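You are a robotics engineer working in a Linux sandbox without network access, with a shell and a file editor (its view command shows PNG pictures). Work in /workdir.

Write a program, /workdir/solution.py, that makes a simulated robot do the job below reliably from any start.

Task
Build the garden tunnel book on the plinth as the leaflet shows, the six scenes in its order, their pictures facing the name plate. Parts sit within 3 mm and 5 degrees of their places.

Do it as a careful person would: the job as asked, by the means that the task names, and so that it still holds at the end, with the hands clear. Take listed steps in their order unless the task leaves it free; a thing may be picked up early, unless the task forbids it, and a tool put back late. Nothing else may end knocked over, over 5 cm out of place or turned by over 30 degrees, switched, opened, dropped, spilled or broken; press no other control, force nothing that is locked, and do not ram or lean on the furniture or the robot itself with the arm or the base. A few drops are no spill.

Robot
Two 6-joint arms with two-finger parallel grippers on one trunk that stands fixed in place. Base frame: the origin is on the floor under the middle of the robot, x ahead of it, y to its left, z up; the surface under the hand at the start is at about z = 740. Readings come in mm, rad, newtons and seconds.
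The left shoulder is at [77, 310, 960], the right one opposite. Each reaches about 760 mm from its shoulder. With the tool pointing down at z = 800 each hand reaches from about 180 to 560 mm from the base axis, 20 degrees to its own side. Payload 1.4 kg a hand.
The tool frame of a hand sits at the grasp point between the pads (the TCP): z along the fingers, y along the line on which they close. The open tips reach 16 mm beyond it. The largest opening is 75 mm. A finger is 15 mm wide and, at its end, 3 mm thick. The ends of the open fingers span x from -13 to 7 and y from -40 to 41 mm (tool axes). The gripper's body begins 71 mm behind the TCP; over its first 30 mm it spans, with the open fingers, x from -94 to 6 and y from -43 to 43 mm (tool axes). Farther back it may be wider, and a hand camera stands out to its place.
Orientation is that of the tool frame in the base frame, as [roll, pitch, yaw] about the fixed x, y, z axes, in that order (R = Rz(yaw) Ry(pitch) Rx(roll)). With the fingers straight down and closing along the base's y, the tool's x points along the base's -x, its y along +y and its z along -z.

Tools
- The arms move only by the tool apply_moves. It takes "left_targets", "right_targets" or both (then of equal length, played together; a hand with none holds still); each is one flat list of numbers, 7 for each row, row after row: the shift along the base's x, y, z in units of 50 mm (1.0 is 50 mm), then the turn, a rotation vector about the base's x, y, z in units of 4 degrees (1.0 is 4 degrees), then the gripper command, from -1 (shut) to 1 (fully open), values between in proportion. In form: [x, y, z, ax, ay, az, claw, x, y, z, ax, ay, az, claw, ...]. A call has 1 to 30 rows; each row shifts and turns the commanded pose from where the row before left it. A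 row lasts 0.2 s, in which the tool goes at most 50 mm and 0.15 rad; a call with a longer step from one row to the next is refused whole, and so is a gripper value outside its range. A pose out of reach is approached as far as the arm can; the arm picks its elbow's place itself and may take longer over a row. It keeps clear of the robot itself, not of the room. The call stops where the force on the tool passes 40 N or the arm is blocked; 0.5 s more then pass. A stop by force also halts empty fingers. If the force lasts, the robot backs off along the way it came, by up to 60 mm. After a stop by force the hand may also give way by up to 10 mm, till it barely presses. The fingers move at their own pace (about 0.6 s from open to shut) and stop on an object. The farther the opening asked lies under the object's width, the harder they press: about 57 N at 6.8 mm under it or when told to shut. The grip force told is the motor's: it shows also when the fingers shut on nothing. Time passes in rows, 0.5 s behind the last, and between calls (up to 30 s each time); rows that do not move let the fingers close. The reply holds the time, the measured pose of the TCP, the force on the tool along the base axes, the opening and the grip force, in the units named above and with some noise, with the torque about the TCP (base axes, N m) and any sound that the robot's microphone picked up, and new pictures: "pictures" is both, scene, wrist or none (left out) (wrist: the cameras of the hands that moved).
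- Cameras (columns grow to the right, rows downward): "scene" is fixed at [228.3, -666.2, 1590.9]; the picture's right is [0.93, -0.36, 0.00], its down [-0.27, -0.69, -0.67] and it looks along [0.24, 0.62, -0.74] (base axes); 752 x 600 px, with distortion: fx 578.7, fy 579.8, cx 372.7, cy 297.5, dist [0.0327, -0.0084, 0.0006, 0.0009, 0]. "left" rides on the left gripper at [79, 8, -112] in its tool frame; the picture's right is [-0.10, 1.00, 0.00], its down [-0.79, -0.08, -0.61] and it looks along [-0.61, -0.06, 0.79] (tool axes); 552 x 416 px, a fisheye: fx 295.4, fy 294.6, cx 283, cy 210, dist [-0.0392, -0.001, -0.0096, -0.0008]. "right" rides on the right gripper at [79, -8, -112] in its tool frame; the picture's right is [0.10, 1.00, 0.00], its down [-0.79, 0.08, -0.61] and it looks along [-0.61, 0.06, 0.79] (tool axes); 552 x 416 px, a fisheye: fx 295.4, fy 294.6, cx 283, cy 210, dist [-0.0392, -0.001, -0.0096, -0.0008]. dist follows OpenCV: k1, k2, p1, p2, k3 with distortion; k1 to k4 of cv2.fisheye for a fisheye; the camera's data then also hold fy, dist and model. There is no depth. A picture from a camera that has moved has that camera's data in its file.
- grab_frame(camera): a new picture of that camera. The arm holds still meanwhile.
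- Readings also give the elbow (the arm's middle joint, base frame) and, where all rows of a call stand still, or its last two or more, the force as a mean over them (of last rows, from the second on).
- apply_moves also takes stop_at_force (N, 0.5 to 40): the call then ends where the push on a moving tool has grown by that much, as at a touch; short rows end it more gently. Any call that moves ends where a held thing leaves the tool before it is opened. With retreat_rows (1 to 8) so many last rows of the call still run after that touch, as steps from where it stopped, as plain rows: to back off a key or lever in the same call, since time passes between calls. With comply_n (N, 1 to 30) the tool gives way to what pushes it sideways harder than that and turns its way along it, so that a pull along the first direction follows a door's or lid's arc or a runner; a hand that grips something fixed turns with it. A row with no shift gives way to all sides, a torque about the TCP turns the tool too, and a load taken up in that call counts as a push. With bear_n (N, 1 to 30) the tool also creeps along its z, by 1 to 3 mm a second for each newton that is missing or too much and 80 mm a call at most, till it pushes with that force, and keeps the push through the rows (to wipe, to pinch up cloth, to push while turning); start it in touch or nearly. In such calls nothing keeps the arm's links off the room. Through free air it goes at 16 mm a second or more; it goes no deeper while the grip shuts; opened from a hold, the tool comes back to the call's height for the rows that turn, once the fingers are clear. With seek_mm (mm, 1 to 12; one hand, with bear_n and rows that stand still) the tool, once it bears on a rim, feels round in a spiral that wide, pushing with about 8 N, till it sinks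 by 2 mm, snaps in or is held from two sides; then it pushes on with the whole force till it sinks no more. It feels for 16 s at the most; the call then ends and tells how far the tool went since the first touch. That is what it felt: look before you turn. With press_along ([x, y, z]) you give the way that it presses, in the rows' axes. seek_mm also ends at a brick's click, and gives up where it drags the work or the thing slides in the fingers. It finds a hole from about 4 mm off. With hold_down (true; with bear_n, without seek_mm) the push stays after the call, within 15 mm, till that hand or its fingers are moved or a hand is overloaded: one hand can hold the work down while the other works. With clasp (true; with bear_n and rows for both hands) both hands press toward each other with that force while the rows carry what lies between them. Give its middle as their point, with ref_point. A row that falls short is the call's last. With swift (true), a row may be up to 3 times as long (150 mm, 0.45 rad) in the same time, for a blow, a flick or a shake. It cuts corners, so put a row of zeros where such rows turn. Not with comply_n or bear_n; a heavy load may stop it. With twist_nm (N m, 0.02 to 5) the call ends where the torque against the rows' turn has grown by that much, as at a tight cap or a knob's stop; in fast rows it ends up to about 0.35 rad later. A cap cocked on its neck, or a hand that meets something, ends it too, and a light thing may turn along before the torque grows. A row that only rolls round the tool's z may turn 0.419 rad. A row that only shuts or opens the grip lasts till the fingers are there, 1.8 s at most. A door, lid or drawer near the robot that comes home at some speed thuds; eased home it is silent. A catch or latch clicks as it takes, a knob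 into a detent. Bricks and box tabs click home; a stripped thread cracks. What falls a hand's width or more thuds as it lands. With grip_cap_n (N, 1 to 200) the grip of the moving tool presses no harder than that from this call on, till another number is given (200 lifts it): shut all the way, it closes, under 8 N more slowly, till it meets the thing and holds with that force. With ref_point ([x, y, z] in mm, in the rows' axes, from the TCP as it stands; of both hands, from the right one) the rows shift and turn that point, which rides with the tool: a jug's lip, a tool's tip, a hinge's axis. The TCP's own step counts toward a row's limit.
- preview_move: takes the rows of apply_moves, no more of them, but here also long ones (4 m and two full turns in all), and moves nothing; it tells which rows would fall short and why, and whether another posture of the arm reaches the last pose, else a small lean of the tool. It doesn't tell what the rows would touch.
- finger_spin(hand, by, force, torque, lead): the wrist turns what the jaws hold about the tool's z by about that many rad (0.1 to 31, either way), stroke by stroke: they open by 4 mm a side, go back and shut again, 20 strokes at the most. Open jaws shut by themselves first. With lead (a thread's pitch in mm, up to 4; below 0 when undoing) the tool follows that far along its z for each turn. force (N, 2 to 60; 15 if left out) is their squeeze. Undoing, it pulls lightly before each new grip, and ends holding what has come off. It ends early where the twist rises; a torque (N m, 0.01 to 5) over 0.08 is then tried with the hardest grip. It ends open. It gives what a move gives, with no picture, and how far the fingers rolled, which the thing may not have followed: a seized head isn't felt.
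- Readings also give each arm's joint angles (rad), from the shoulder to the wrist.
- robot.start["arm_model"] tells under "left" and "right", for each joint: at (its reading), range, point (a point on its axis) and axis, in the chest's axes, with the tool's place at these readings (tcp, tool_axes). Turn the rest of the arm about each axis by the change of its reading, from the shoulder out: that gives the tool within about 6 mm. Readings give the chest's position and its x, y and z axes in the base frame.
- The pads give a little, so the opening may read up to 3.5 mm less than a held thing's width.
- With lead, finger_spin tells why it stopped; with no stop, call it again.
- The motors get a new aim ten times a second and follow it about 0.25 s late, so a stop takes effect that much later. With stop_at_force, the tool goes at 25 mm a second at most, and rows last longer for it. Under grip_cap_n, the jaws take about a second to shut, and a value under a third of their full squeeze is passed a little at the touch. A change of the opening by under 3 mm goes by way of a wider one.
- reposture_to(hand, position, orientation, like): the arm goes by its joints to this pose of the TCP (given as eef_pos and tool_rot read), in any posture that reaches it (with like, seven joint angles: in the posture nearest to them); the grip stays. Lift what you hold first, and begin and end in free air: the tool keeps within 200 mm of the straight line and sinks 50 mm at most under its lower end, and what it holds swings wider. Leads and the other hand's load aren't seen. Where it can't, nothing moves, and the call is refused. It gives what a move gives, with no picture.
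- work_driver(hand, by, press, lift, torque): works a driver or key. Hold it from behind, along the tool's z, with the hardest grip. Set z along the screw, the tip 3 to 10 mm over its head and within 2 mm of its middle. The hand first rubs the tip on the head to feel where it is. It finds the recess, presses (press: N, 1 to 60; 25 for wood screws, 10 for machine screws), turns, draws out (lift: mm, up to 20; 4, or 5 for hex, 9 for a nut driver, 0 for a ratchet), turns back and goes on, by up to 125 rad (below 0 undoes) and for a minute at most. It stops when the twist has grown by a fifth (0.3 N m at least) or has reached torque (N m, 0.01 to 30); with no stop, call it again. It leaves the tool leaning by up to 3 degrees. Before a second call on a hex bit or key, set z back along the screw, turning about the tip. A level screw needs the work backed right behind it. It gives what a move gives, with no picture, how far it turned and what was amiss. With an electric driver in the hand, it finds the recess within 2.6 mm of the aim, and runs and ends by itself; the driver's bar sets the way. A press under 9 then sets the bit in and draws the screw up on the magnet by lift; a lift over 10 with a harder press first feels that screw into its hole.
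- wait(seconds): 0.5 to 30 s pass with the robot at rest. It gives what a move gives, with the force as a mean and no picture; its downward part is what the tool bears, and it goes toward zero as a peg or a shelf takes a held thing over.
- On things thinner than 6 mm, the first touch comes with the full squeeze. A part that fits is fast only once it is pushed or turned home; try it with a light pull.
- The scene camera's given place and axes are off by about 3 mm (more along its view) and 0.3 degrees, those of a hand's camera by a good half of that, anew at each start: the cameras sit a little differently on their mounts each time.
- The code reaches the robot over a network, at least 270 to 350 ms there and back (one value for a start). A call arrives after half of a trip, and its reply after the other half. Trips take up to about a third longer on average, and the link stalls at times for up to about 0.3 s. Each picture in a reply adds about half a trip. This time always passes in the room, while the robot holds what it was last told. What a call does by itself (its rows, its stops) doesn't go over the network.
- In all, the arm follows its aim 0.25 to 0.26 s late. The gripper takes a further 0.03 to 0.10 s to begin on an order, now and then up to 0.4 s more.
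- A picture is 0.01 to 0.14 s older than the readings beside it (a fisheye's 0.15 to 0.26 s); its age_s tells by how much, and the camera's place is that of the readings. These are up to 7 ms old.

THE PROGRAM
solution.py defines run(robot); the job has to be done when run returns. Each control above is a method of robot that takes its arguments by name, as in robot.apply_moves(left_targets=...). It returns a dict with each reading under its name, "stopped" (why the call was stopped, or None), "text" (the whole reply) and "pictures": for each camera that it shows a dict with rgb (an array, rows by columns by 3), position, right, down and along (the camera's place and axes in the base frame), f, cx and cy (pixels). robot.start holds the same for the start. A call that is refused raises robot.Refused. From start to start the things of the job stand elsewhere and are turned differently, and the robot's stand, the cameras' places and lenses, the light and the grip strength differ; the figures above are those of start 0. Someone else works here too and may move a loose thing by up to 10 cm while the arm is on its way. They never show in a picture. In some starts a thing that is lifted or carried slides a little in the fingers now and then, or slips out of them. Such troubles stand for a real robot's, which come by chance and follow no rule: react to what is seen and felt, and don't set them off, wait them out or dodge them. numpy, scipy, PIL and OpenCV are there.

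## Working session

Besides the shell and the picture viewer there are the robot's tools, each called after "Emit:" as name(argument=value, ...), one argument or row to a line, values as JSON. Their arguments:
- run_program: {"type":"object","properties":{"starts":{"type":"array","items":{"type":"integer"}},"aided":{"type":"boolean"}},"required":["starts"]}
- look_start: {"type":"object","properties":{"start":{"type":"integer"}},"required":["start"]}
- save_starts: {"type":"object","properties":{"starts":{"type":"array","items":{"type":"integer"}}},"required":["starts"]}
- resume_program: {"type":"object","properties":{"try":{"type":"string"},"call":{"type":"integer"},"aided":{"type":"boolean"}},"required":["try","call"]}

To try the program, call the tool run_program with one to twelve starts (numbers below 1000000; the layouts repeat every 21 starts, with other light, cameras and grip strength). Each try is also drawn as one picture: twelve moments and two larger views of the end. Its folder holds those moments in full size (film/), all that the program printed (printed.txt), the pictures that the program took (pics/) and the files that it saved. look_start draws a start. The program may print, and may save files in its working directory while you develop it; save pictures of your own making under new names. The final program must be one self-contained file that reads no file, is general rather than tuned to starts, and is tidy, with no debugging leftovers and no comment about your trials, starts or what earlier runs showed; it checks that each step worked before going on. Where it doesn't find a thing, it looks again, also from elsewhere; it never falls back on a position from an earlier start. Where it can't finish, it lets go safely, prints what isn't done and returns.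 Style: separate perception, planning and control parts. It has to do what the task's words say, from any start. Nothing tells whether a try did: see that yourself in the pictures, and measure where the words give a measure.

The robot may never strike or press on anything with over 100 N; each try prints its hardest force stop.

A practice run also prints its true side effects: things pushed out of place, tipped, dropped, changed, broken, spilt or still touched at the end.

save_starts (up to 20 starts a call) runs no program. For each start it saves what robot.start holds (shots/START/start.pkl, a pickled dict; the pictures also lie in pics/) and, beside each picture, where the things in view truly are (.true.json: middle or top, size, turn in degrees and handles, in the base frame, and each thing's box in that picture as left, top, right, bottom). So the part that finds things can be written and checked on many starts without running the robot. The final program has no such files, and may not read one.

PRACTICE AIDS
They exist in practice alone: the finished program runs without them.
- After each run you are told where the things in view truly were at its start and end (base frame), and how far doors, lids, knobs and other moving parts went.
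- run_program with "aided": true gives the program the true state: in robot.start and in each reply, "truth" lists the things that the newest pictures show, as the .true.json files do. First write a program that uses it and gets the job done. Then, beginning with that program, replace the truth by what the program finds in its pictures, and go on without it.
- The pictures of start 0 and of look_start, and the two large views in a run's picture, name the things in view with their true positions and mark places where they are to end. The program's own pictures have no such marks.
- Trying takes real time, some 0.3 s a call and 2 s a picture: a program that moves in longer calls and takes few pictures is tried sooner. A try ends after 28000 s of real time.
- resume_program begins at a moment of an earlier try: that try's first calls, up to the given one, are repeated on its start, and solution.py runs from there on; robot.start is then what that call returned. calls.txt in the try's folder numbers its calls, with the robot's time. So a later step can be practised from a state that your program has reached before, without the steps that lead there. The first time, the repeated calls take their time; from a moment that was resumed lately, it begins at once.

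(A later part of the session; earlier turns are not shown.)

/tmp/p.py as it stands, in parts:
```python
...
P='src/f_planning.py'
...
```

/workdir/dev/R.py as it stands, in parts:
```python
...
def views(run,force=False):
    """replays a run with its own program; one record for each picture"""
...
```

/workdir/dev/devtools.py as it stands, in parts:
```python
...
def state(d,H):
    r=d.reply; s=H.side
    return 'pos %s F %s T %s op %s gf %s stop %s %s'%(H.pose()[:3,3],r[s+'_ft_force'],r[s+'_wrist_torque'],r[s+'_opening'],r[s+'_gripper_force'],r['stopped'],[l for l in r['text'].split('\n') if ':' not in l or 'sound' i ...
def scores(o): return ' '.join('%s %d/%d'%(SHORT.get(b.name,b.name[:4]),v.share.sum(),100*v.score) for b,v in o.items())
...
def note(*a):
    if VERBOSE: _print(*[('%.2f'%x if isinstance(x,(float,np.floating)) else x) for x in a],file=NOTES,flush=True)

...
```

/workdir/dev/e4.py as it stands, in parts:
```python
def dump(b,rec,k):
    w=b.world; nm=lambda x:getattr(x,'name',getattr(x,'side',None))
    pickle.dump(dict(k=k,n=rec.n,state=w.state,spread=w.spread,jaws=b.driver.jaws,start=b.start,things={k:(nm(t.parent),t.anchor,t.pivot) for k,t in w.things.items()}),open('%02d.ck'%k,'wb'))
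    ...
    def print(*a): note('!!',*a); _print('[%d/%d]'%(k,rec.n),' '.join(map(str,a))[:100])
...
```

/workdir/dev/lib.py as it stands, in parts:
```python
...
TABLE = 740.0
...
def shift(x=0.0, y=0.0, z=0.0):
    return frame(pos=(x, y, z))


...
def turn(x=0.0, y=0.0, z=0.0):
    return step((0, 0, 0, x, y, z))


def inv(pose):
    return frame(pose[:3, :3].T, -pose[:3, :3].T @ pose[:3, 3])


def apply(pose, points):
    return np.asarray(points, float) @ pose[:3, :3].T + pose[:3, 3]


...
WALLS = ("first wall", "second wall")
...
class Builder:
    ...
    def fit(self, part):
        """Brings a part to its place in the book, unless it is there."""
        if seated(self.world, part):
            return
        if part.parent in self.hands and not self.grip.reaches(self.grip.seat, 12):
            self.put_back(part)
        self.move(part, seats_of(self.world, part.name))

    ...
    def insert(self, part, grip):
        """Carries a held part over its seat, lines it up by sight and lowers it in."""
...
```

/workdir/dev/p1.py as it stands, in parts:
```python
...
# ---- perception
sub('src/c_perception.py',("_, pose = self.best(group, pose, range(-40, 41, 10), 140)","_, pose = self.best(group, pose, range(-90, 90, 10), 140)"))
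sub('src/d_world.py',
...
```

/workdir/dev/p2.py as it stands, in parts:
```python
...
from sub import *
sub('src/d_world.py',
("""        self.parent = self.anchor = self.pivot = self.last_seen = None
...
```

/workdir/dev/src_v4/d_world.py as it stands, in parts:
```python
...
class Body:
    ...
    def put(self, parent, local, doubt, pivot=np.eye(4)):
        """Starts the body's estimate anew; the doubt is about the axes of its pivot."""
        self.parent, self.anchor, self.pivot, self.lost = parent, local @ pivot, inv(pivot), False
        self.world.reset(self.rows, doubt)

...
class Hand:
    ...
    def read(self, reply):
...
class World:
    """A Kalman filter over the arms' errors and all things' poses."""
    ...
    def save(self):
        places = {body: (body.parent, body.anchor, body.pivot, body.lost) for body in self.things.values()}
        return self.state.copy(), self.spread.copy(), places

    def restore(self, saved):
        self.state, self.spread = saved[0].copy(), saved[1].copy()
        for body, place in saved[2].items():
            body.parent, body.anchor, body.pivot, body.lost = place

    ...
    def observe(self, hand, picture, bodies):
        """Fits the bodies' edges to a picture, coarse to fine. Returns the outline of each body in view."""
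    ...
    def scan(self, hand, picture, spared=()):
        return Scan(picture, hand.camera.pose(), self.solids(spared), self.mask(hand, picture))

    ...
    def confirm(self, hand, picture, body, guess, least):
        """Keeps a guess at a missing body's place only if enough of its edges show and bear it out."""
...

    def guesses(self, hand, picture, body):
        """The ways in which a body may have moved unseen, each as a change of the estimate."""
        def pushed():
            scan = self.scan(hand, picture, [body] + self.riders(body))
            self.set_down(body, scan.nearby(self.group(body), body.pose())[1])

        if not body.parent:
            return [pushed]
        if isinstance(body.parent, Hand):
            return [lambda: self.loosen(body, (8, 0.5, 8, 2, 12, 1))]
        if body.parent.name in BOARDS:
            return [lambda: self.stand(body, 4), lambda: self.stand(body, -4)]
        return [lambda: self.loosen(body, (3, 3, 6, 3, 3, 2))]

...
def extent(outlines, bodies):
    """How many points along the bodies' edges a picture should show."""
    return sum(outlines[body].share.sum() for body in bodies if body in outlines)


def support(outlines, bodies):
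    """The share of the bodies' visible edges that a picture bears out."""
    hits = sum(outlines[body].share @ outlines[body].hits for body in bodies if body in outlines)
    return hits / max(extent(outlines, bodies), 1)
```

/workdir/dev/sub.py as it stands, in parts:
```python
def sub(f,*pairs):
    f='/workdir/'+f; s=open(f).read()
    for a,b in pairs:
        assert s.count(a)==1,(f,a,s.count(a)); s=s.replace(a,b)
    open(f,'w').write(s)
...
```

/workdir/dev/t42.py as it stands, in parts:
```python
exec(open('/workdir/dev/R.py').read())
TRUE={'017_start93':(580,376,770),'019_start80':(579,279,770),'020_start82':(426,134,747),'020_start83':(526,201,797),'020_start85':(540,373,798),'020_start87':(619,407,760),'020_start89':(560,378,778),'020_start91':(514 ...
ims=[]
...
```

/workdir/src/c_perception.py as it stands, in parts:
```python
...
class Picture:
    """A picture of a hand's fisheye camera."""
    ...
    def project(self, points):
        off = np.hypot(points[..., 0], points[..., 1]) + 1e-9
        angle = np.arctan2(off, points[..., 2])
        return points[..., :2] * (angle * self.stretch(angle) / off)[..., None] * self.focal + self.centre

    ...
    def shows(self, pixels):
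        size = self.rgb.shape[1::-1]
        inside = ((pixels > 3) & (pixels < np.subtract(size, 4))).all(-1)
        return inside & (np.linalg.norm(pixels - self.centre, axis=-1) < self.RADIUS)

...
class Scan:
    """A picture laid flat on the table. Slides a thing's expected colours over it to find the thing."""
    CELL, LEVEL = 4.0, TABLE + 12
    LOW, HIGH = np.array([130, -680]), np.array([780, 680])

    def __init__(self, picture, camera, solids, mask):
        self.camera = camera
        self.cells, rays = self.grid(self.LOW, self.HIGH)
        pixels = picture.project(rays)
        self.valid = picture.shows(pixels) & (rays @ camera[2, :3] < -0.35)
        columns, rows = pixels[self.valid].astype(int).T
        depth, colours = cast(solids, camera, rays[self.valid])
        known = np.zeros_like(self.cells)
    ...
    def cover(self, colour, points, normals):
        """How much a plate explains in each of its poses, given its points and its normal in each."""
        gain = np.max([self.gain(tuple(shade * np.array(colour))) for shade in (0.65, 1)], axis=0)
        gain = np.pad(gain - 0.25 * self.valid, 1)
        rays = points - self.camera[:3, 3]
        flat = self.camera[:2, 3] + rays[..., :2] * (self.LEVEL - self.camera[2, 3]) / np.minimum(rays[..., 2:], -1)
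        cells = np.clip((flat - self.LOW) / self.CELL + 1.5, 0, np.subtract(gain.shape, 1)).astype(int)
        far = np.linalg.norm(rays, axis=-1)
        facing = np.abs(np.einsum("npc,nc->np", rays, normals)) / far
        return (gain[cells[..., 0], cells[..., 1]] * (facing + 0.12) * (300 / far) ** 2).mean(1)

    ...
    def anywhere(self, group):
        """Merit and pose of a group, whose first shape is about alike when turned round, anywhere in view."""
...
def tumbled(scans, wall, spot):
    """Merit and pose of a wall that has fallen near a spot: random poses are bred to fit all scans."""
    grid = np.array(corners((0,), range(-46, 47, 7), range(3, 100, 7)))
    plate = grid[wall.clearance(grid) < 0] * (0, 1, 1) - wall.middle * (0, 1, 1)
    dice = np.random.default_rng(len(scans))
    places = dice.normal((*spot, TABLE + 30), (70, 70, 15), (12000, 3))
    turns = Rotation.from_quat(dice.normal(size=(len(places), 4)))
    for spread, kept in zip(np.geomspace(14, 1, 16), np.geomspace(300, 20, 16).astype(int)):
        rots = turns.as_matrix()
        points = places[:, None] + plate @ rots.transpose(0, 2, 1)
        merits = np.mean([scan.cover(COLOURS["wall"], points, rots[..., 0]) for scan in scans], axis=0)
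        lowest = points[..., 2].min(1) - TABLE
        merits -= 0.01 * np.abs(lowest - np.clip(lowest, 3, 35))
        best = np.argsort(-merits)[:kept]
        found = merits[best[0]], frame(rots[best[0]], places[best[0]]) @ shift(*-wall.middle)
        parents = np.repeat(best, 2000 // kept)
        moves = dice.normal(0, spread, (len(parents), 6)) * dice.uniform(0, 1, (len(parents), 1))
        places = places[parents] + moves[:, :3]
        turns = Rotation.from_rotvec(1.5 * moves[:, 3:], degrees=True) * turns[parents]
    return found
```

View /workdir/pics/fallen.png

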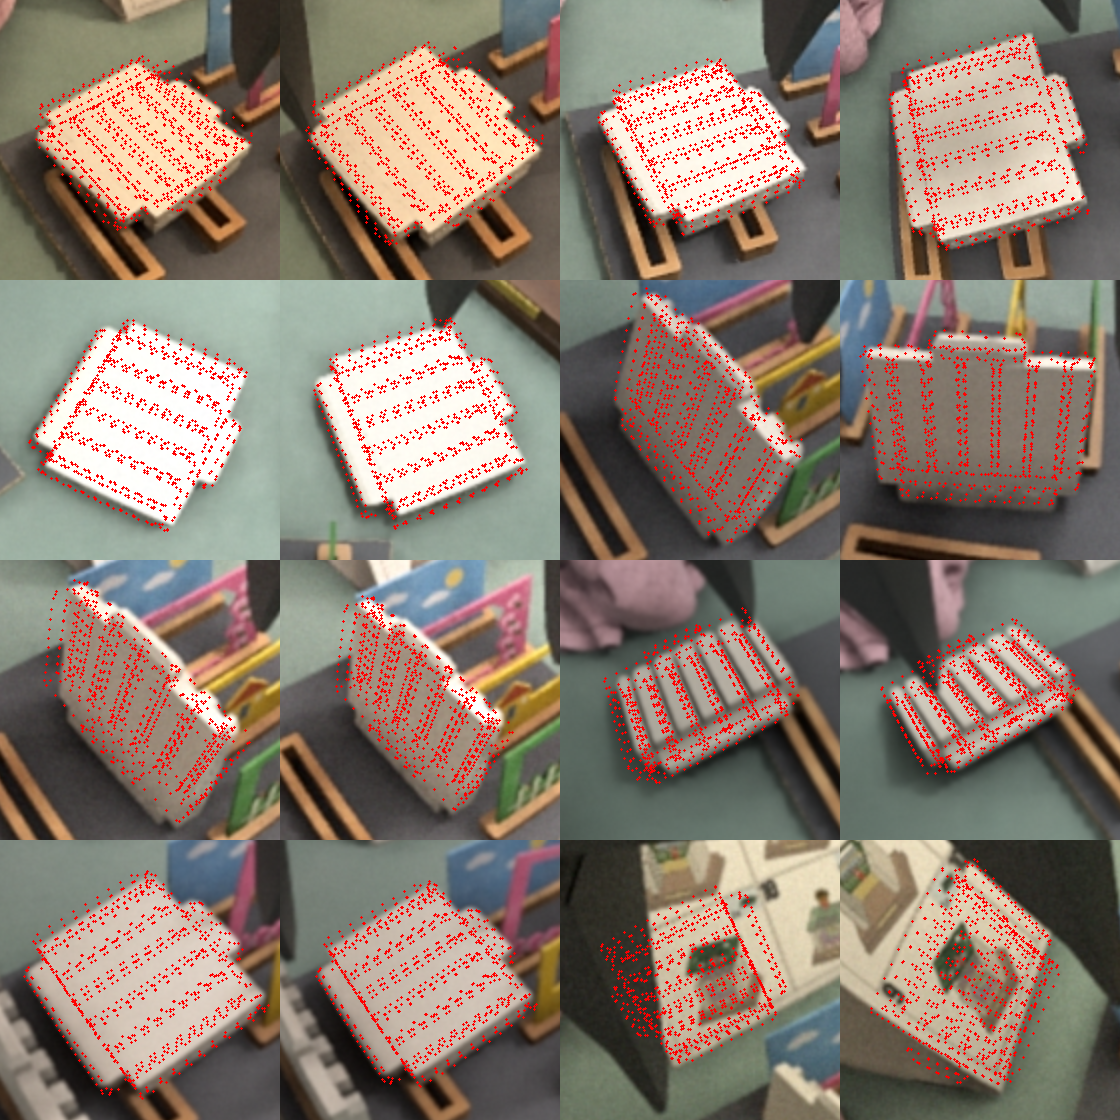

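```bash
cd /workdir && python - <<'E'
import sys; sys.path.insert(0,'dev')
from sub import *
sub('src/c_perception.py',('''        gain = np.pad(gain - 0.25 * self.valid, 1)
''','''        gain = np.pad((gain - 0.25 * self.valid) * (self.cells[..., 0] < self.LEAFLET), 1)
'''),('''    CELL, LEVEL = 4.0, TABLE + 12
''','''    CELL, LEVEL = 4.0, TABLE + 12
    LEAFLET = 715   # beyond this x stands the leaflet, as pale as a wall
'''),("    \"\"\"Merit and pose of a wall that has fallen near a spot: random poses are bred to fit all scans.\"\"\"","    \"\"\"Merit and rough pose of a wall that has fallen near a spot: random poses are bred to fit all scans.\"\"\""),
("range(-46, 47, 7), range(3, 100, 7)","range(-49, 50, 7), range(1, 100, 7)"))
sub('src/d_world.py',('''    def guesses(self, hand, picture, body):
''','''    def discover_fallen(self, hand, picture, wall, scans):
        """Searches for a wall that lies or leans anywhere. Its edges tell which way round it is."""
        merit, rough = tumbled(scans, wall.shape, wall.pose()[:2, 3])
        note("tumbled", merit, apply(rough, wall.shape.middle), rough[:3, 0])  # DEV
        if merit < 0.08:
            return
        saved, middle, fits = self.save(), shift(*wall.shape.middle), []
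        for flip, roll in itertools.product((0, 180), range(0, 360, 90)):
            wall.put(None, rough @ middle @ turn(z=flip) @ turn(x=roll) @ inv(middle), np.full(6, 8), middle)
            outlines = self.observe(hand, picture, [wall])
            fits.append((extent(outlines, [wall]) * (support(outlines, [wall]) - 0.4), wall.pose()))
            note("   way", flip, roll, scores(outlines))  # DEV
            self.restore(saved)
        _, pose = max(fits, key=lambda fit: fit[0])
        self.confirm(hand, picture, wall, functools.partial(wall.put, None, pose, np.full(6, 4), middle), 150)

    def guesses(self, hand, picture, body):
'''))
E
python dev/build.py; cat > dev/t43.py <<'E'
exec(open('/workdir/dev/R.py').read())
TRUE={'017_start93':(580,376,770),'019_start80':(579,279,770),'020_start82':(426,134,747),'020_start83':(526,201,797),'020_start85':(540,373,798),'020_start87':(619,407,760),'020_start89':(560,378,778),'020_start91':(514,287,797)}
def world_at(L,v):
    w=World(L[0][1])
    for H in w.hands.values(): H.read(L[v['i']][1])
    H=w.hands[v['side']]; w.state=w.state.copy(); w.state[H.rows]=v['errors']; w.state[H.foot.rows]=v['foot']; w.spread*=1e-4
    H.camera.put(H,inv(H.pose())@v['cam'],np.full(6,.05))
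    for n,b in w.things.items():
        if n in v['poses']: b.put(None,v['poses'][n],np.full(6,.1))
        else: b.parent=None; b.lost=True
    return w,H
VERBOSE=False; ims=[]; OUT={}
for run,t in TRUE.items():
    V,L=views(run); lost=[v for v in V if not all(n in v['poses'] for n in WALLS) and v['n']>30][:19]
    name=[n for n in WALLS if n not in lost[0]['poses']][0]; last=[v for v in V if v['n']<lost[0]['n'] and name in v['poses']][-1]['poses'][name]
    if '82' in run: last=shift(470,190,880)
    scans=[]; first=True
    for v in lost:
        pic=Picture(v['data']); px=pic.project(apply(inv(v['cam']),t))
        if not (np.linalg.norm(px-(283,150))<190 and pic.shows(px) and np.linalg.norm(v['cam'][:3,3]-t)<450): continue
        if len(scans)==4: break
        w,H=world_at(L,v); W=w.things[name]; W.put(None,last,np.zeros(6)); W.lost=True; scans.append(w.scan(H,pic)); t0=time.time()
        w.discover_fallen(H,pic,W,scans); P=W.pose()
        if W.lost: print(run,v['n'],'-'); continue
        print(run,v['n'],scores(w.observe(H,pic,[W])),'err',(apply(P,W.shape.middle)-t).round(),'normal',P[:3,0],'tab',P[:3,2],'%.0fs'%(time.time()-t0))
        if first: OUT[run]=(name,P,v['poses'],v['parents']); first=False
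pickle.dump(OUT,open('/workdir/dev/fallen.pkl','wb'))
E
python dev/t43.py
```

```text
017_start93 76 -
017_start93 90 -
017_start93 108 -
019_start80 81 -
019_start80 87 -
019_start80 89 -
019_start80 95 -
020_start82 48 W1 151/85 err [-0.  1.  1.] normal [-0.01 -0.01 -1.  ] tab [-0.92 -0.38  0.01] 3s
020_start82 50 -
020_start82 56 W1 192/82 err [-0.  0. -0.] normal [-0.01 -0.01 -1.  ] tab [-0.92 -0.38  0.01] 4s
020_start82 58 -
020_start83 49 -
020_start83 51 W1 182/95 err [2. 3. 1.] normal [-0.02 -0.96 -0.27] tab [ 0.   -0.27  0.96] 4s
020_start83 57 W1 200/87 err [2. 2. 0.] normal [-0.02 -0.96 -0.27] tab [ 0.01 -0.27  0.96] 4s
020_start83 59 W1 212/95 err [2. 2. 0.] normal [-0.02 -0.96 -0.28] tab [ 0.   -0.28  0.96] 5s
020_start85 47 -
020_start85 61 W1 167/92 err [-1.  1. -0.] normal [ 0.02 -0.98 -0.19] tab [ 0.01 -0.19  0.98] 4s
020_start85 77 -
020_start85 79 -
020_start87 77 W2 617/86 err [0. 1. 1.] normal [0.26 0.04 0.97] tab [ 0.97 -0.04 -0.25] 2s
020_start87 91 W2 586/84 err [-0.  1.  2.] normal [0.26 0.04 0.96] tab [ 0.96 -0.04 -0.26] 3s
020_start89 53 W1 162/92 err [-1.  3.  1.] normal [ 0.01 -0.22 -0.98] tab [-0.06 -0.97  0.22] 2s
020_start89 67 W1 156/91 err [-1.  3.  1.] normal [ 0.01 -0.22 -0.98] tab [-0.06 -0.97  0.22] 3s
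020_start89 83 -
020_start89 85 -
020_start91 47 W1 162/96 err [0. 0. 1.] normal [ 0.08 -0.96 -0.25] tab [ 0.03 -0.25  0.97] 3s
020_start91 49 W1 197/96 err [1. 0. 1.] normal [ 0.09 -0.96 -0.26] tab [ 0.02 -0.26  0.97] 3s
020_start91 55 W1 228/88 err [-1. -0.  1.] normal [ 0.08 -0.96 -0.26] tab [ 0.04 -0.25  0.97] 3s
020_start91 57 W1 149/85 err [ 1. -0. -0.] normal [ 0.08 -0.96 -0.25] tab [ 0.03 -0.25  0.97] 4s
```

```bash
cd /workdir; ls; wc -l src/*.py; cat dev/cfg.py; cat dev/build.py; ls tries | tail -30
```

```text
dev
pics
runs
shots
solution.py
src
start0
  140 src/a_geometry.py
  124 src/b_models.py
  307 src/c_perception.py
  389 src/d_world.py
  344 src/f_planning.py
  119 src/g_control.py
  355 src/h_job.py
 1778 total
LAST=5
def SETUP(b,rec):
    rng=np.random.default_rng(int(abs(rec.start['left_eef_pos'][0]*1000+rec.start['right_eef_pos'][1]*10)))
    w=b.world; victim=WALLS[int(rng.integers(2))]; share=rng.choice([0,0,0,.1,.2,.3,.5]); state={'armed':True}
    insert=b.insert
    def insert2(part,grip):
        if part.name==victim and state['armed']:
            state['armed']=False; d=b.driver; H=grip.hand
            goal=grip.seat.mouth()@shift(z=14)@inv(part.local())
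            if leeway(w,H,goal)<APART: d.make_way(w.other(H))
            up,over,_=route(w,H,goal); d.follow(H,up+over[:int(share*len(over))])
            print('INJECT drop',victim,share); d.set_jaws(H,17.5); d.set_jaws(H,0)
        insert(part,grip)
    b.insert=insert2; b.TRIES=2
"""build.py [experiment.py]: concatenates src into dev/lib.py and solution.py"""
import sys,glob,re
src=''.join(open(f).read() for f in sorted(glob.glob('/workdir/src/[a-z]_*.py')))
open('/workdir/dev/lib.py','w').write(src)
if len(sys.argv)>1:
    if sys.argv[1]=='final': out=''.join(l for l in src.splitlines(True) if not l.rstrip().endswith('# DEV'))
    else: out=src+'\n\n'+'\n\n'.join(open(f).read() for f in sys.argv[1:])
    open('/workdir/solution.py','w').write(out)ls: cannot access 'tries': No such file or directory
```

```bash
cd /workdir; cat src/h_job.py
```

```text
# ---------------------------------------------------------------- control: the job

class Builder:
    """Carries out the leaflet's steps and checks each of them."""
    ORDER = (*WALLS, *SCENES, "roof", "crest")
    TRIES = 6

    def __init__(self, robot):
        self.start = robot.start  # DEV
        self.world = World(robot.start)
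        self.driver = Driver(robot, self.world)
        self.hands = list(self.world.hands.values())
        self.plinth = self.world.things["plinth"]
        self.parts = [self.world.things[name] for name in self.ORDER]
        self.grip = None
        self.homes = {}   # where each part has been taken from

    def steps(self):
        return [self.survey, self.bring_plinth, self.read_plate,
                *(functools.partial(self.fit, part) for part in self.parts), self.inspect]

    def attempt(self, task):
        """Does a step. After a trouble it takes stock and tries again, a few times."""
        for count in range(self.TRIES):
            try:
                if count:
                    self.take_stock()
                return task()
            except Trouble as trouble:
                print(trouble)
        raise Trouble("too many tries")

    # finding things

    def look(self, hand, body, *others):
        """Takes a picture to update the estimate. Returns how well it bears out the body and its carrier."""
        outlines, root = self.world.track(hand, self.driver.snap(hand), body, *others), body.root()
        return support(outlines, [root] + self.world.riders(root))

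    def overview(self, hand, spot, yaw):
        """Looks down on a spot: fits the known things, forgets those that are gone and searches for the missing."""
        world, pose = self.world, plan_overview(hand, spot, yaw)
        if pose is None:
            return
        self.driver.travel(hand, pose, Driver.OPEN)
        picture = self.driver.snap(hand)
        outlines = world.survey(hand, picture)
        note("   view", hand.side[0], scores(outlines))  # DEV
        for body in [body for body in outlines if not body.parent and extent(outlines, [body]) > 150]:
            if support(outlines, [body]) < 0.5 and support(world.track(hand, picture, body), [body]) < 0.3:
                body.forget()
        for part in self.homes:
            for seat in [self.homes[part]] + seats_of(world, part.name):
                if part.lost and seat.carrier and seat.carrier.found():
                    guess = functools.partial(part.put, seat.carrier, seat.local, (1, 1, 3, 3, 2, 1))
                    world.confirm(hand, picture, part, guess, 40)
        world.discover(hand, picture)

    def survey(self):
        """Looks over the table with both hands."""
        for hand in self.hands:
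            side = np.sign(hand.arm.base[1])
            for spot, yaw in (((530, 280 * side), 60), ((540, 280 * side), 0), ((450, 0), 70)):
                self.overview(hand, spot, yaw)
        self.search()

    def search(self):
        """Looks for what is missing, first where it was last, then all over the table."""
        spots = [body.pose()[:2, 3] for body in self.world.missing() if body.anchor is not None]
        for spot, yaw in itertools.product(spots + corners((520, 340), (0, 180, -180, 400, -400)), (30, 80)):
            hand = self.world.hands[SIDES[int(spot[1] < 0)]]
            if self.world.missing():
                self.overview(self.world.other(hand) if self.world.held(hand) else hand, spot, yaw)
        if self.world.missing():
            raise Trouble("cannot find: " + ", ".join(body.name for body in self.world.missing()))

    def take_stock(self):
        """Notes whether a part has left the fingers, and finds again what is lost."""
        for hand in self.hands:
            if self.world.held(hand) and hand.opening < EMPTY:
                self.world.held(hand).forget()
                self.driver.set_jaws(hand, self.grip.handle.opening)
        self.search()

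    def watch(self, hand, target, facing):
        """Takes a picture of a face at the plinth, with the other hand out of the way; none if it can't."""
        other = self.world.other(hand)
        self.driver.make_way(other)
        view = plan_watch(self.world, hand, target, facing, [rest_pose(other)])
        if view is None:
            return None
        self.driver.travel(hand, view, Driver.OPEN)
        return self.driver.snap(hand)

    def read_plate(self):
        """Finds the end of the plinth that bears the name plate."""
        pose = self.plinth.pose()
        for hand in sorted(self.hands, key=lambda hand: -abs(pose[:2, 1] @ (pose[:2, 3] - hand.arm.base[:2]))):
            picture = self.watch(hand, pose[:3, 3], pose[:3, 1])
            if picture and support(self.world.track(hand, picture, self.plinth), [self.plinth]) > 0.5:
                side = self.world.plate_side(hand, picture)
                if side:
                    self.plinth.pivot = self.plinth.pivot @ turn(z=180 * (side > 0))
                    return
        self.plinth.forget()
        raise Trouble("cannot see the name plate")

    def inspect(self):
        """Looks at the finished book with both hands and puts right what is out of place."""
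        for part in self.parts:
            self.world.loosen(part, (0.3, 0.3, 0.5, 0.3, 0.3, 0.3))
        for hand in reversed(self.hands):
            pose = self.plinth.pose()
            picture = self.watch(hand, pose[:3, 3] + (0, 0, 90), pose[:3, 1])
            if picture:
                self.world.track(hand, picture, *self.parts[-2:])
        note("final", *(f"{part.name} {unstep(inv(self.plinth.pose()) @ part.pose())}\n" for part in self.parts))  # DEV
        self.fit(self.parts[-1])
        if self.undone():
            raise Trouble("out of place: " + ", ".join(self.undone()))

    def undone(self):
        return [part.name for part in self.parts if not seated(self.world, part)]

    # taking hold

    def aim(self, body, grip):
        """Looks at a thing from above its handle. Returns where the fingertips are, in the handle's axes."""
        hand, before = grip.hand, body.pose() @ grip.handle.pose
        if self.look(hand, body) < 0.35:
            body.root().forget()
            raise Trouble(f"the {body.name} is not where it was")
        if gap(before, body.pose() @ grip.handle.pose)[0] > 25:
            raise Trouble(f"the {body.name} has been moved")
        off = apply(inv(body.pose() @ grip.handle.pose) @ hand.pose(), TIPS)[0]
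        note("   aim", off, "lean", unstep(body.local())[3], "joints", hand.joints)  # DEV
        return off

    def seize(self, body, grip, squeeze):
        """Brings the fingers down on both sides of a handle and shuts them; gently, if that tips the thing."""
        hand, handle, driver = grip.hand, grip.handle, self.driver

        def rungs(above):
            return ladder(hand, body.pose() @ grip.held, handle.below + above)[::-1]

        def centred():
            off = self.aim(body, grip)
            return np.hypot(off[0] / 2, off[1]) < handle.play / 2

        driver.travel(hand, rungs(3 + RUNG)[0], handle.opening)
        sure = centred() and handle.play > 5
        for _ in range(4):
            driver.follow(hand, rungs(3)[:1])
            if sure or centred():
                break
        driver.glide(hand, rungs(3)[1:], 1.2 * RUNG)
        if self.aim(body, grip)[2] > 7:
            driver.lift(hand, RUNG)
            raise Trouble(f"the fingers have not got round the {body.name}")
        pose, lean, _ = grip.tipped(body.pose())
        tool = pose @ grip.held
        note("   closing lean", lean, "abs", unstep(inv(body.root().pose()) @ tool @ inv(grip.held))[3])  # DEV
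        if np.linalg.norm(unstep(inv(tool) @ hand.pose())[:3] / (2, 1, 1.5)) > 1.4:
            driver.glide(hand, [tool], 4)
        driver.set_jaws(hand, 0, grip_cap_n=8 if lean > 2 else squeeze)
        note("   shut", hand.opening, unstep(inv(tool) @ hand.pose()))  # DEV
        if not handle.fits(hand.opening):
            driver.set_jaws(hand, handle.opening)
            raise Trouble(f"the fingers have missed the {body.name}")
        return lean > 2

    def take(self, part, grip):
        note("take", part.name, grip.name)  # DEV
        hand, carrier = grip.hand, part.root()
        self.grip = grip
        try:
            gently = self.seize(part, grip, 30)
            holder = self.world.holder(part)
            self.homes[part] = Seat(*holder, 14) if holder else Seat(None, part.pose(), 0, slack=8)
            part.put(hand, grip.settled(part), (1.5, 0.4, 1.5, 1.5, 2, 0.8), grip.handle.pose)
        finally:
            self.world.jostle(carrier)
        self.driver.glide(hand, [shift(z=10) @ hand.pose()], 5, rest=0)
        self.driver.lift(hand, RUNG)
        if gently:
            self.driver.set_jaws(hand, 0, grip_cap_n=30)
        self.check_hold(part)
        self.look(hand, part)

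    def check_hold(self, part):
        """Feels whether a part is still held. A wall that has slid down is held by its thinner top."""
        grip, hand = self.grip, self.grip.hand
        if hand.opening < EMPTY:
            raise Trouble(f"the {part.name} has slipped out")
        if part.name in WALLS and grip.handle is not TAB and TAB.fits(hand.opening):
            print(f"the {part.name} has slid down in the fingers")
            grip.handle = TAB
            part.put(hand, inv(grip.held), (3, 0.4, 3, 1.5, 4, 0.8), TAB.pose)
            self.look(hand, part)

    # the plinth

    def bring_plinth(self):
        """Slides the plinth to where the arms reach all of its seats. The roof is set aside if it is in the way."""
        roof = self.world.things["roof"]
        for _ in range(5):
            if within_reach(self.world):
                return
            path = plan_slide(self.world)
            if roof.parent in self.hands or not roof.parent and distance_to([roof], swept(self.plinth, path)) < 8:
                self.move(roof, free_seats(self.world, roof, path))
            else:
                self.drag(path)
        raise Trouble("the plinth is not within reach")

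    def drag(self, path):
        grip, path = plan_drag(self.world, path)
        if not grip:
            raise Trouble("no hand reaches the plinth")
        note("drag", grip.name, len(path), unstep(path[-1]))  # DEV
        hand, driver = grip.hand, self.driver
        driver.make_way(self.world.other(hand))
        self.seize(self.plinth, grip, 200)
        held = inv(hand.pose()) @ self.plinth.pose()

        def place():
            return level(hand.pose() @ held)

        try:
            driver.glide(hand, [shift(z=12) @ hand.pose()], 6)   # takes most of the weight off the table
            for poses in (path, path[-1:], path[-1:]):
                far, angle = gap(place(), path[-1])
                note("   drag", far, angle, driver.lag[hand.side], hand.opening)  # DEV
                if far > 6 or angle > 3:
                    driver.glide(hand, [pose @ inv(place()) @ hand.pose() for pose in poses], 12)
        finally:
            if hand.opening > EMPTY:
                driver.relax(hand, 4)
            self.world.set_down(self.plinth, place(), 8)
            driver.set_jaws(hand, grip.handle.opening)
            driver.lift(hand, 6 * RUNG)
        if self.look(hand, self.plinth) < 0.4:
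            self.plinth.forget()
            raise Trouble("the plinth is not where it was left")
        note("   dragged", unstep(self.plinth.pose()), askew(self.world, self.plinth.pose()))  # DEV

    # putting parts in

    def fit(self, part):
        """Brings a part to its place in the book, unless it is there."""
        if seated(self.world, part):
            return
        if part.parent in self.hands and not self.grip.reaches(self.grip.seat, 12):
            self.put_back(part)
        self.move(part, seats_of(self.world, part.name))

    def move(self, part, seats):
        if part.parent not in self.hands:
            grip = plan_grip(self.world, part, seats)
            if not grip:
                if seats and seats[0].carrier:
                    self.bring_plinth()
                raise Trouble(f"no hand has reached both the {part.name} and its place")
            self.take(part, grip)
        self.insert(part, self.grip)

    def post(self, grip):
        """Sets the idle hand where its camera sees the part go in."""
        watcher, mouth = self.world.other(grip.hand), grip.seat.mouth()
        tools = [mouth @ shift(z=z) @ grip.held for z in (-grip.seat.depth, 40)]
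        pose = plan_watch(self.world, watcher, mouth[:3, 3] + (0, 0, 10), (mouth @ grip.handle.pose)[:3, 1], tools)
        if pose is not None and gap(pose, watcher.pose())[0] > 25:
            self.driver.travel(watcher, pose, Driver.OPEN)

    def measure(self, part, grip, doubt=None):
        """Looks at a held part and its seat with both cameras. Returns its offset from the seat's mouth."""
        self.check_hold(part)
        if doubt:
            self.world.loosen(part, doubt)
        seat, before = grip.seat, grip.seat.mouth()
        carriers = [seat.carrier.root()] if seat.carrier else []
        for hand in (self.world.other(grip.hand), grip.hand):
            self.look(hand, part, *carriers)
        note("  offset", *seat.offset(part), unstep(inv(seat.mouth()) @ part.pose()), "in hand", unstep(inv(grip.handle.pose) @ grip.held @ part.local() @ grip.handle.pose))  # DEV
        if gap(before, seat.mouth())[0] > 15:
            raise Trouble(f"the {part.name}'s place has been moved")
        return seat.offset(part)

    def insert(self, part, grip):
        """Carries a held part over its seat, lines it up by sight and lowers it in."""
        hand, seat, driver = grip.hand, grip.seat, self.driver

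        def goal(height):
            return grip.tipped(seat.mouth() @ shift(z=height))[0] @ inv(part.local())

        for legs in (1, 2, 3):
            self.check_hold(part)
            driver.travel(hand, goal(14), legs=legs)
        self.post(grip)
        self.measure(part, grip, (2, 0.2, 2, 0.5, 3, 0.3))
        for height in (6, 2.5, 2.5, 2.5, 2.5):
            driver.glide(hand, [goal(height)], 4)
            off, above = self.measure(part, grip)
            if off < seat.slack and above < 5:
                break
        for height, pace in ((-min(12, seat.depth - 3), 3), (-seat.depth - 0.7, 8)):
            driver.glide(hand, [goal(height)], pace)
            off, above = self.measure(part, grip, (0.5, 0.1, 1, 0.3, 1, 0.2))
            if above > max(height, -seat.depth) + 6:
                raise Trouble(f"the {part.name} has not gone in")
        if above > 1.2 - seat.depth:
            driver.glide(hand, [goal(-seat.depth - 1.5)], 3)
        self.release(part, grip)

    def release(self, part, grip):
        hand, seat = grip.hand, grip.seat
        self.driver.set_jaws(hand, grip.handle.width + 7)
        part.put(seat.carrier, seat.local, np.array([1, 1, 1.2, 0.8, 0.8, 0.5]) * seat.slack)
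        self.driver.lift(hand, grip.handle.below + 24)
        self.look(self.world.other(hand), part)
        note("  seated", 1, seat.offset(part)[0], seat.offset(part)[1] + seat.depth, unstep(inv(seat.local) @ part.local()))  # DEV
        if not seat.holds(part):
            raise Trouble(f"the {part.name} is not seated")

    def put_back(self, part):
        """Returns a held part to where it was taken from; failing that, lets go of it there."""
        self.grip.seat = self.homes[part]
        try:
            self.insert(part, self.grip)
        except Trouble:
            self.driver.set_jaws(self.grip.hand, self.grip.handle.opening)
            part.forget()
            raise

    def withdraw(self):
        """Empties the hands and takes them clear."""
        tasks = [functools.partial(self.put_back, part) for part in self.parts if part.parent in self.hands]
        tasks += [functools.partial(self.driver.make_way, hand) for hand in self.hands]
        for task in tasks:
            try:
                task()
            except Trouble as trouble:
                print(trouble)


def run(robot):
    builder = Builder(robot)
    try:
        for task in builder.steps():
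            builder.attempt(task)
    except Trouble:
        print("not done: " + ", ".join(builder.undone() or ["the last check"]))
    builder.withdraw()
```

```bash
cd /workdir; cat src/a_geometry.py src/b_models.py
```

```text
"""Builds the garden tunnel book: two walls, six scenes, the roof and the crest.

Perception keeps one estimate of all parts and of both arms' errors, and corrects it by
fitting the parts' edges to each picture. Planning picks grips that the arms can reach.
Control moves the hands by that estimate. Lengths are in mm, angles in degrees, joints in rad.
"""
import functools
import itertools

import cv2
import numpy as np
from scipy.spatial import ConvexHull
from scipy.spatial.transform import Rotation

SIDES = ("left", "right")
TABLE = 740.0


# ---------------------------------------------------------------- geometry

def frame(rot=np.eye(3), pos=(0, 0, 0)):
    pose = np.eye(4)
    pose[:3, :3], pose[:3, 3] = rot, pos
    return pose


def shift(x=0.0, y=0.0, z=0.0):
    return frame(pos=(x, y, z))


def step(six):
    """The pose of a shift and a rotation vector."""
    return frame(cv2.Rodrigues(np.radians(np.asarray(six[3:], float)))[0], six[:3])


def unstep(pose):
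    return np.r_[pose[:3, 3], Rotation.from_matrix(pose[:3, :3]).as_rotvec(degrees=True)]


def turn(x=0.0, y=0.0, z=0.0):
    return step((0, 0, 0, x, y, z))


def inv(pose):
    return frame(pose[:3, :3].T, -pose[:3, :3].T @ pose[:3, 3])


def apply(pose, points):
    return np.asarray(points, float) @ pose[:3, :3].T + pose[:3, 3]


def skew(v):
    return np.array([[0, -v[2], v[1]], [v[2], 0, -v[0]], [-v[1], v[0], 0]])


def adjoint(pose):
    """Turns a small motion given in a pose's own axes into one of the base frame."""
    rot = pose[:3, :3]
    return np.block([[rot, np.radians(skew(pose[:3, 3]) @ rot)], [np.zeros((3, 3)), rot]])


def gap(a, b):
    """Distance and angle between two poses."""
    six = unstep(inv(a) @ b)
    return np.linalg.norm(six[:3]), np.linalg.norm(six[3:])


def blend(a, b, share):
    six = unstep(inv(a) @ b)
    return a @ step(six * share)


def heading(pose):
    return np.degrees(np.arctan2(pose[1, 0], pose[0, 0]))


def level(pose):
    """The pose on the table that lies under this one."""
    return shift(*pose[:2, 3], TABLE) @ turn(z=heading(pose))


DOWN = turn(y=180)


class Arm:
    """Kinematics of one arm as its motors read it."""
    WRIST = (-45, 0, -166)
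    SHOULDER, UPPER, FORE, LINK, BEND = 20.0, 264.0, 252.2, 74.1, 0.2402
    STRAIGHT = 0.91   # cosine of the elbow's angle; an arm that is straighter does not come to rest
    MOVING = [0, 1, 3, 4, 5, 6]

    def __init__(self, model, chest):
        self.at, self.range, points, axes = (
            np.array(model[key], float)[self.MOVING] for key in ("at", "range", "point", "axis"))
        self.points = points + chest
        self.axes = axes / np.linalg.norm(axes, axis=1, keepdims=True)
        self.base = self.points[0]
        self.tool = frame(Rotation.from_matrix(np.transpose(model["tool_axes"])).as_matrix(),
                          np.add(model["tcp"], chest))

    def chain(self, joints):
        """The tool's pose, and a point and the direction of each joint's axis."""
        pose, points, axes = np.eye(4), [], []
        for point, axis, angle in zip(self.points, self.axes, joints - self.at):
            points.append(apply(pose, point))
            axes.append(pose[:3, :3] @ axis)
            rot = cv2.Rodrigues(axis * angle)[0]
            pose = pose @ frame(rot, point - rot @ point)
        return pose @ self.tool, np.array(points), np.array(axes)

    def solve(self, pose):
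        """Joint angles for a pose of the tool, and how far they stay from their limits."""
        hand = self.axes[0, 2]
        wrist = apply(pose, self.WRIST) - self.base
        swing = np.arctan2(wrist[1], wrist[0])
        out = np.array([np.cos(swing), np.sin(swing), 0])
        across = np.array([-out[1], out[0], 0])
        along = pose[:3, 2]
        lean = np.arcsin(np.clip(along @ across, -1, 1))
        pitch = np.arctan2(along @ out, along[2]) % (2 * np.pi)
        far = wrist @ out - self.SHOULDER - self.LINK * np.sin(pitch)
        high = wrist[2] + self.base[2] - self.points[1, 2] - self.LINK * np.cos(pitch)
        span = (far ** 2 + high ** 2 - self.UPPER ** 2 - self.FORE ** 2) / (2 * self.UPPER * self.FORE)
        elbow = np.arccos(np.clip(span, -1, 1))
        lift = np.arctan2(far, high) - np.arctan2(self.FORE * np.sin(elbow),
                                                  self.UPPER + self.FORE * np.cos(elbow))
        unrolled = skew(across) @ along
        roll = np.arctan2(skew(unrolled) @ pose[:3, 0] @ along, unrolled @ pose[:3, 0])
        bend = elbow + self.BEND
        joints = np.array([hand * swing, lift, bend, pitch - lift - bend, np.pi / 2 - hand * lean, hand * roll])
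        room = min((joints - self.range[:, 0]).min(), (self.range[:, 1] - joints).min(), 2 * (self.STRAIGHT - span))
        return joints, room

    def room(self, *poses):
        return min(self.solve(pose)[1] for pose in poses)

    def loads(self, joints):
        """How hard the hand's weight bears on the shoulder, the elbow and the wrist, in shares."""
        tool, points, axes = self.chain(joints)
        return np.cross(axes[1:4], apply(tool, (-45, 0, -110)) - points[1:4])[:, 2] / (-400, -250, -100)


# ---------------------------------------------------------------- the kit: shapes made of convex pieces

COLOURS = dict(   # of faces that look up, in a light in which the table has its colour
    table=(135, 160, 135), board=(100, 105, 98), rim=(186, 172, 112), holder=(178, 145, 90),
    wood=(102, 77, 51), brass=(250, 222, 86), slot=(25, 14, 7), wall=(235, 242, 205),
    groove=(80, 74, 54), roof=(85, 132, 85), ridge=(4, 12, 3), gold=(290, 236, 86),
    blue=(180, 248, 264), yellow=(248, 210, 62), green=(136, 204, 110), purple=(164, 130, 194),
    pink=(304, 184, 202), cream=(340, 336, 262), fence=(300, 340, 260), card=(148, 146, 112),
    gripper=(30, 30, 26))
WALLS = ("first wall", "second wall")
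SCENES = ("blue", "yellow", "green", "purple", "pink", "cream")   # from the back to the name plate
BOARDS = {   # where each board's holders are, and what stands in them
    "wall board": {"first wall": (-50, 0), "second wall": (-105.3, 0),
                   "green": (70, -66), "yellow": (70, -22), "pink": (70, 22), "blue": (70, 66)},
    "roof board": {"purple": (-72.3, -43.5), "cream": (-72.3, 22.5), "crest": (58.2, 65.8)}}
BOARD_TOP, HOLDER_FLOOR = 6.7, 8.7


def corners(*spans):
    return list(itertools.product(*spans))


def both(half, middle=0):
    return middle - half, middle + half


def box(colour, xs, ys, zs):
    return colour, corners(xs, ys, zs)


def sheet(colour, outline, half):
    return colour, [(x, y, z) for x, z in outline for y in both(half)]


def plinth_pieces():
    """The name plate is on the side of -y."""
    return [box("wood", both(79.75), both(63.65), (1.65, 12)), box("wood", both(74), both(60), (12, 26)),
            box("brass", both(30), (-60.5, -60), (14.5, 24.5)),
            *(box("slot", both(4, x), both(40), (25, 26.02)) for x in both(53))]


def wall_pieces():
    """A plate with a foot below, a tab on top and flared grooves on the side of +x."""
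    grooves = (np.arange(6) - 2.5) * 16
    lows = [(-50, -48)] + [(y + 1.6, y + 4) for y in grooves]
    highs = [(y - 1.6, y - 4) for y in grooves] + [(50, 48)]
    return [box("wall", both(4), both(50), (14, 90)),
            ("wall", corners(both(4), both(20), (90, 96)) + corners(both(2.1), both(17.6), (100,))),
            ("wall", corners(both(4), both(39.5), (3, 14)) + corners(both(2), both(38), (0,))),
            *(("wall", corners((4, 11), (low[0], high[0]), (14, 81.4)) + corners((4, 11), (low[1], high[1]), (86,)))
              for low, high in zip(lows, highs)),
            *(box("groove", (4, 10.95), both(1.6, y), (14, 77.4)) for y in grooves)]


def roof_pieces():
    """A plate with six windows, two slots for the tabs and a slotted ridge."""
    plates = [(both(40.2), both(15))]
    for s in (-1, 1):
        plates += [(both(40.2), (s * 46.9, s * 54)), ((s * 40.2, s * 48.4), both(54)), ((s * 57.4, s * 66), both(54))]
        for t in (-1, 1):
            plates += [((s * 48.4, s * 57.4), (t * 20.6, t * 54)), ((s * 12.4, s * 15.5), (t * 15, t * 46.9))]
    return [box("roof", both(31.8), both(12), (6, 22)), box("ridge", both(15.3), both(2.35), (21, 22.02)),
            *(box("roof", xs, ys, (0, 6)) for xs, ys in plates)]


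def board_pieces(name):
    pieces = [box("board", both(130), both(95), (BOARD_TOP - 0.3, BOARD_TOP)),
              box("rim", both(130), both(95), (0, BOARD_TOP - 0.3))]
    for part, (x, y) in BOARDS[name].items():
        long, wide, top = (9.7, 46, 23) if part in WALLS else (54.7, 7.6, 17.3) if part in SCENES else (21.8, 8.1, 19)
        pieces.append(box("holder", both(long, x), both(wide, y), (BOARD_TOP, top)))
    return pieces


def scene_pieces(colour):
    """A frame with its cut-outs; the picture is on the side of -y."""
    sill = dict(blue=73.6, yellow=32, green=21, purple=16.5, pink=11, cream=10)[colour]
    outlines = [[(-45.5, 0), (-48, 2.5), (-48, sill), (48, sill), (48, 2.5), (45.5, 0)]]
    if colour != "blue":
        outlines += [corners(xs, zs) for xs, zs in
                     (((-48, -37), (sill, 73.6)), ((37, 48), (sill, 73.6)), (both(37), (67, 73.6)))]
    borders = dict(
        purple=[[(-22, 16.5), (-27, 23)], [(-27, 23), (-20, 31), (-27, 41)],
                [(-27, 41), (-18.5, 49), (-24, 58.5)], [(-24, 58.5), (-13, 67)]],
        pink=[[(23, 11), (28, 18)], [(28, 18), (21, 27), (29, 37)],
              [(29, 37), (22, 47), (28, 57)], [(28, 57), (17, 67)]],
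        cream=[[(s * x, z) for x, z in edge] for s in (-1, 1)
               for edge in ([(36.9, 44), (29, 60)], [(29, 60), (12, 67)])])
    outlines += [edge + [(37 * np.sign(x), z) for x, z in (edge[0], edge[-1])] for edge in borders.get(colour, [])]
    if colour == "yellow":
        outlines.append([(-20, 32), (-20, 42), (-6, 56), (8, 42), (8, 32)])
    pickets = [[(x - 2.5, 21), (x - 2.5, 30.5), (x, 33), (x + 2.5, 30.5), (x + 2.5, 21)] for x in range(-33, 34, 11)]
    return ([sheet(colour, outline, 1.1) for outline in outlines]
            + [sheet("fence", outline, 1.1) for outline in pickets if colour == "green"])


def crest_pieces():
    head = [(s * x, z) for s in (-1, 1) for x, z in ((14.7, 17.5), (23.4, 26.5), (17.3, 41.3))] + [(0, 47)]
    return [("gold", corners(both(14.7), both(2), (2, 17.5)) + corners(both(13), both(1.3), (0,))),
            sheet("gold", head, 2)]


def finger_pieces(sign):
    """One finger from its tip upward; its pad lies in the plane y = 0."""
    cuts = [(15, 5.75, -6.5, 0.1, 0.1, 2.8), (-12.8, 6.7, -28.4, 0.45, 0.45, 7.0),
            (-51, 7.0, -66, 2.8, 4.1, 22.5), (-66, 7.0, -96, 3.7, 4.1, 24.5)]
    rings = [[(front, sign * a, z), (back, sign * b, z), *corners((front, back), (sign * thick,), (z,))]
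             for z, front, back, a, b, thick in cuts]
    return [("gripper", low + high) for low, high in zip(rings, rings[1:])]


def palm_pieces():
    return [box("gripper", (-96, 7), both(46), (-101, -57))]


def kit():
    """The shape of each thing on the table, by name."""
    shapes = {"plinth": Shape(plinth_pieces()), "roof": Shape(roof_pieces()), "crest": Shape(crest_pieces())}
    shapes.update({name: Shape(board_pieces(name)) for name in BOARDS})
    shapes.update({name: Shape(wall_pieces()) for name in WALLS})
    shapes.update({name: Shape(scene_pieces(name), back="card") for name in SCENES})
    return shapes
```

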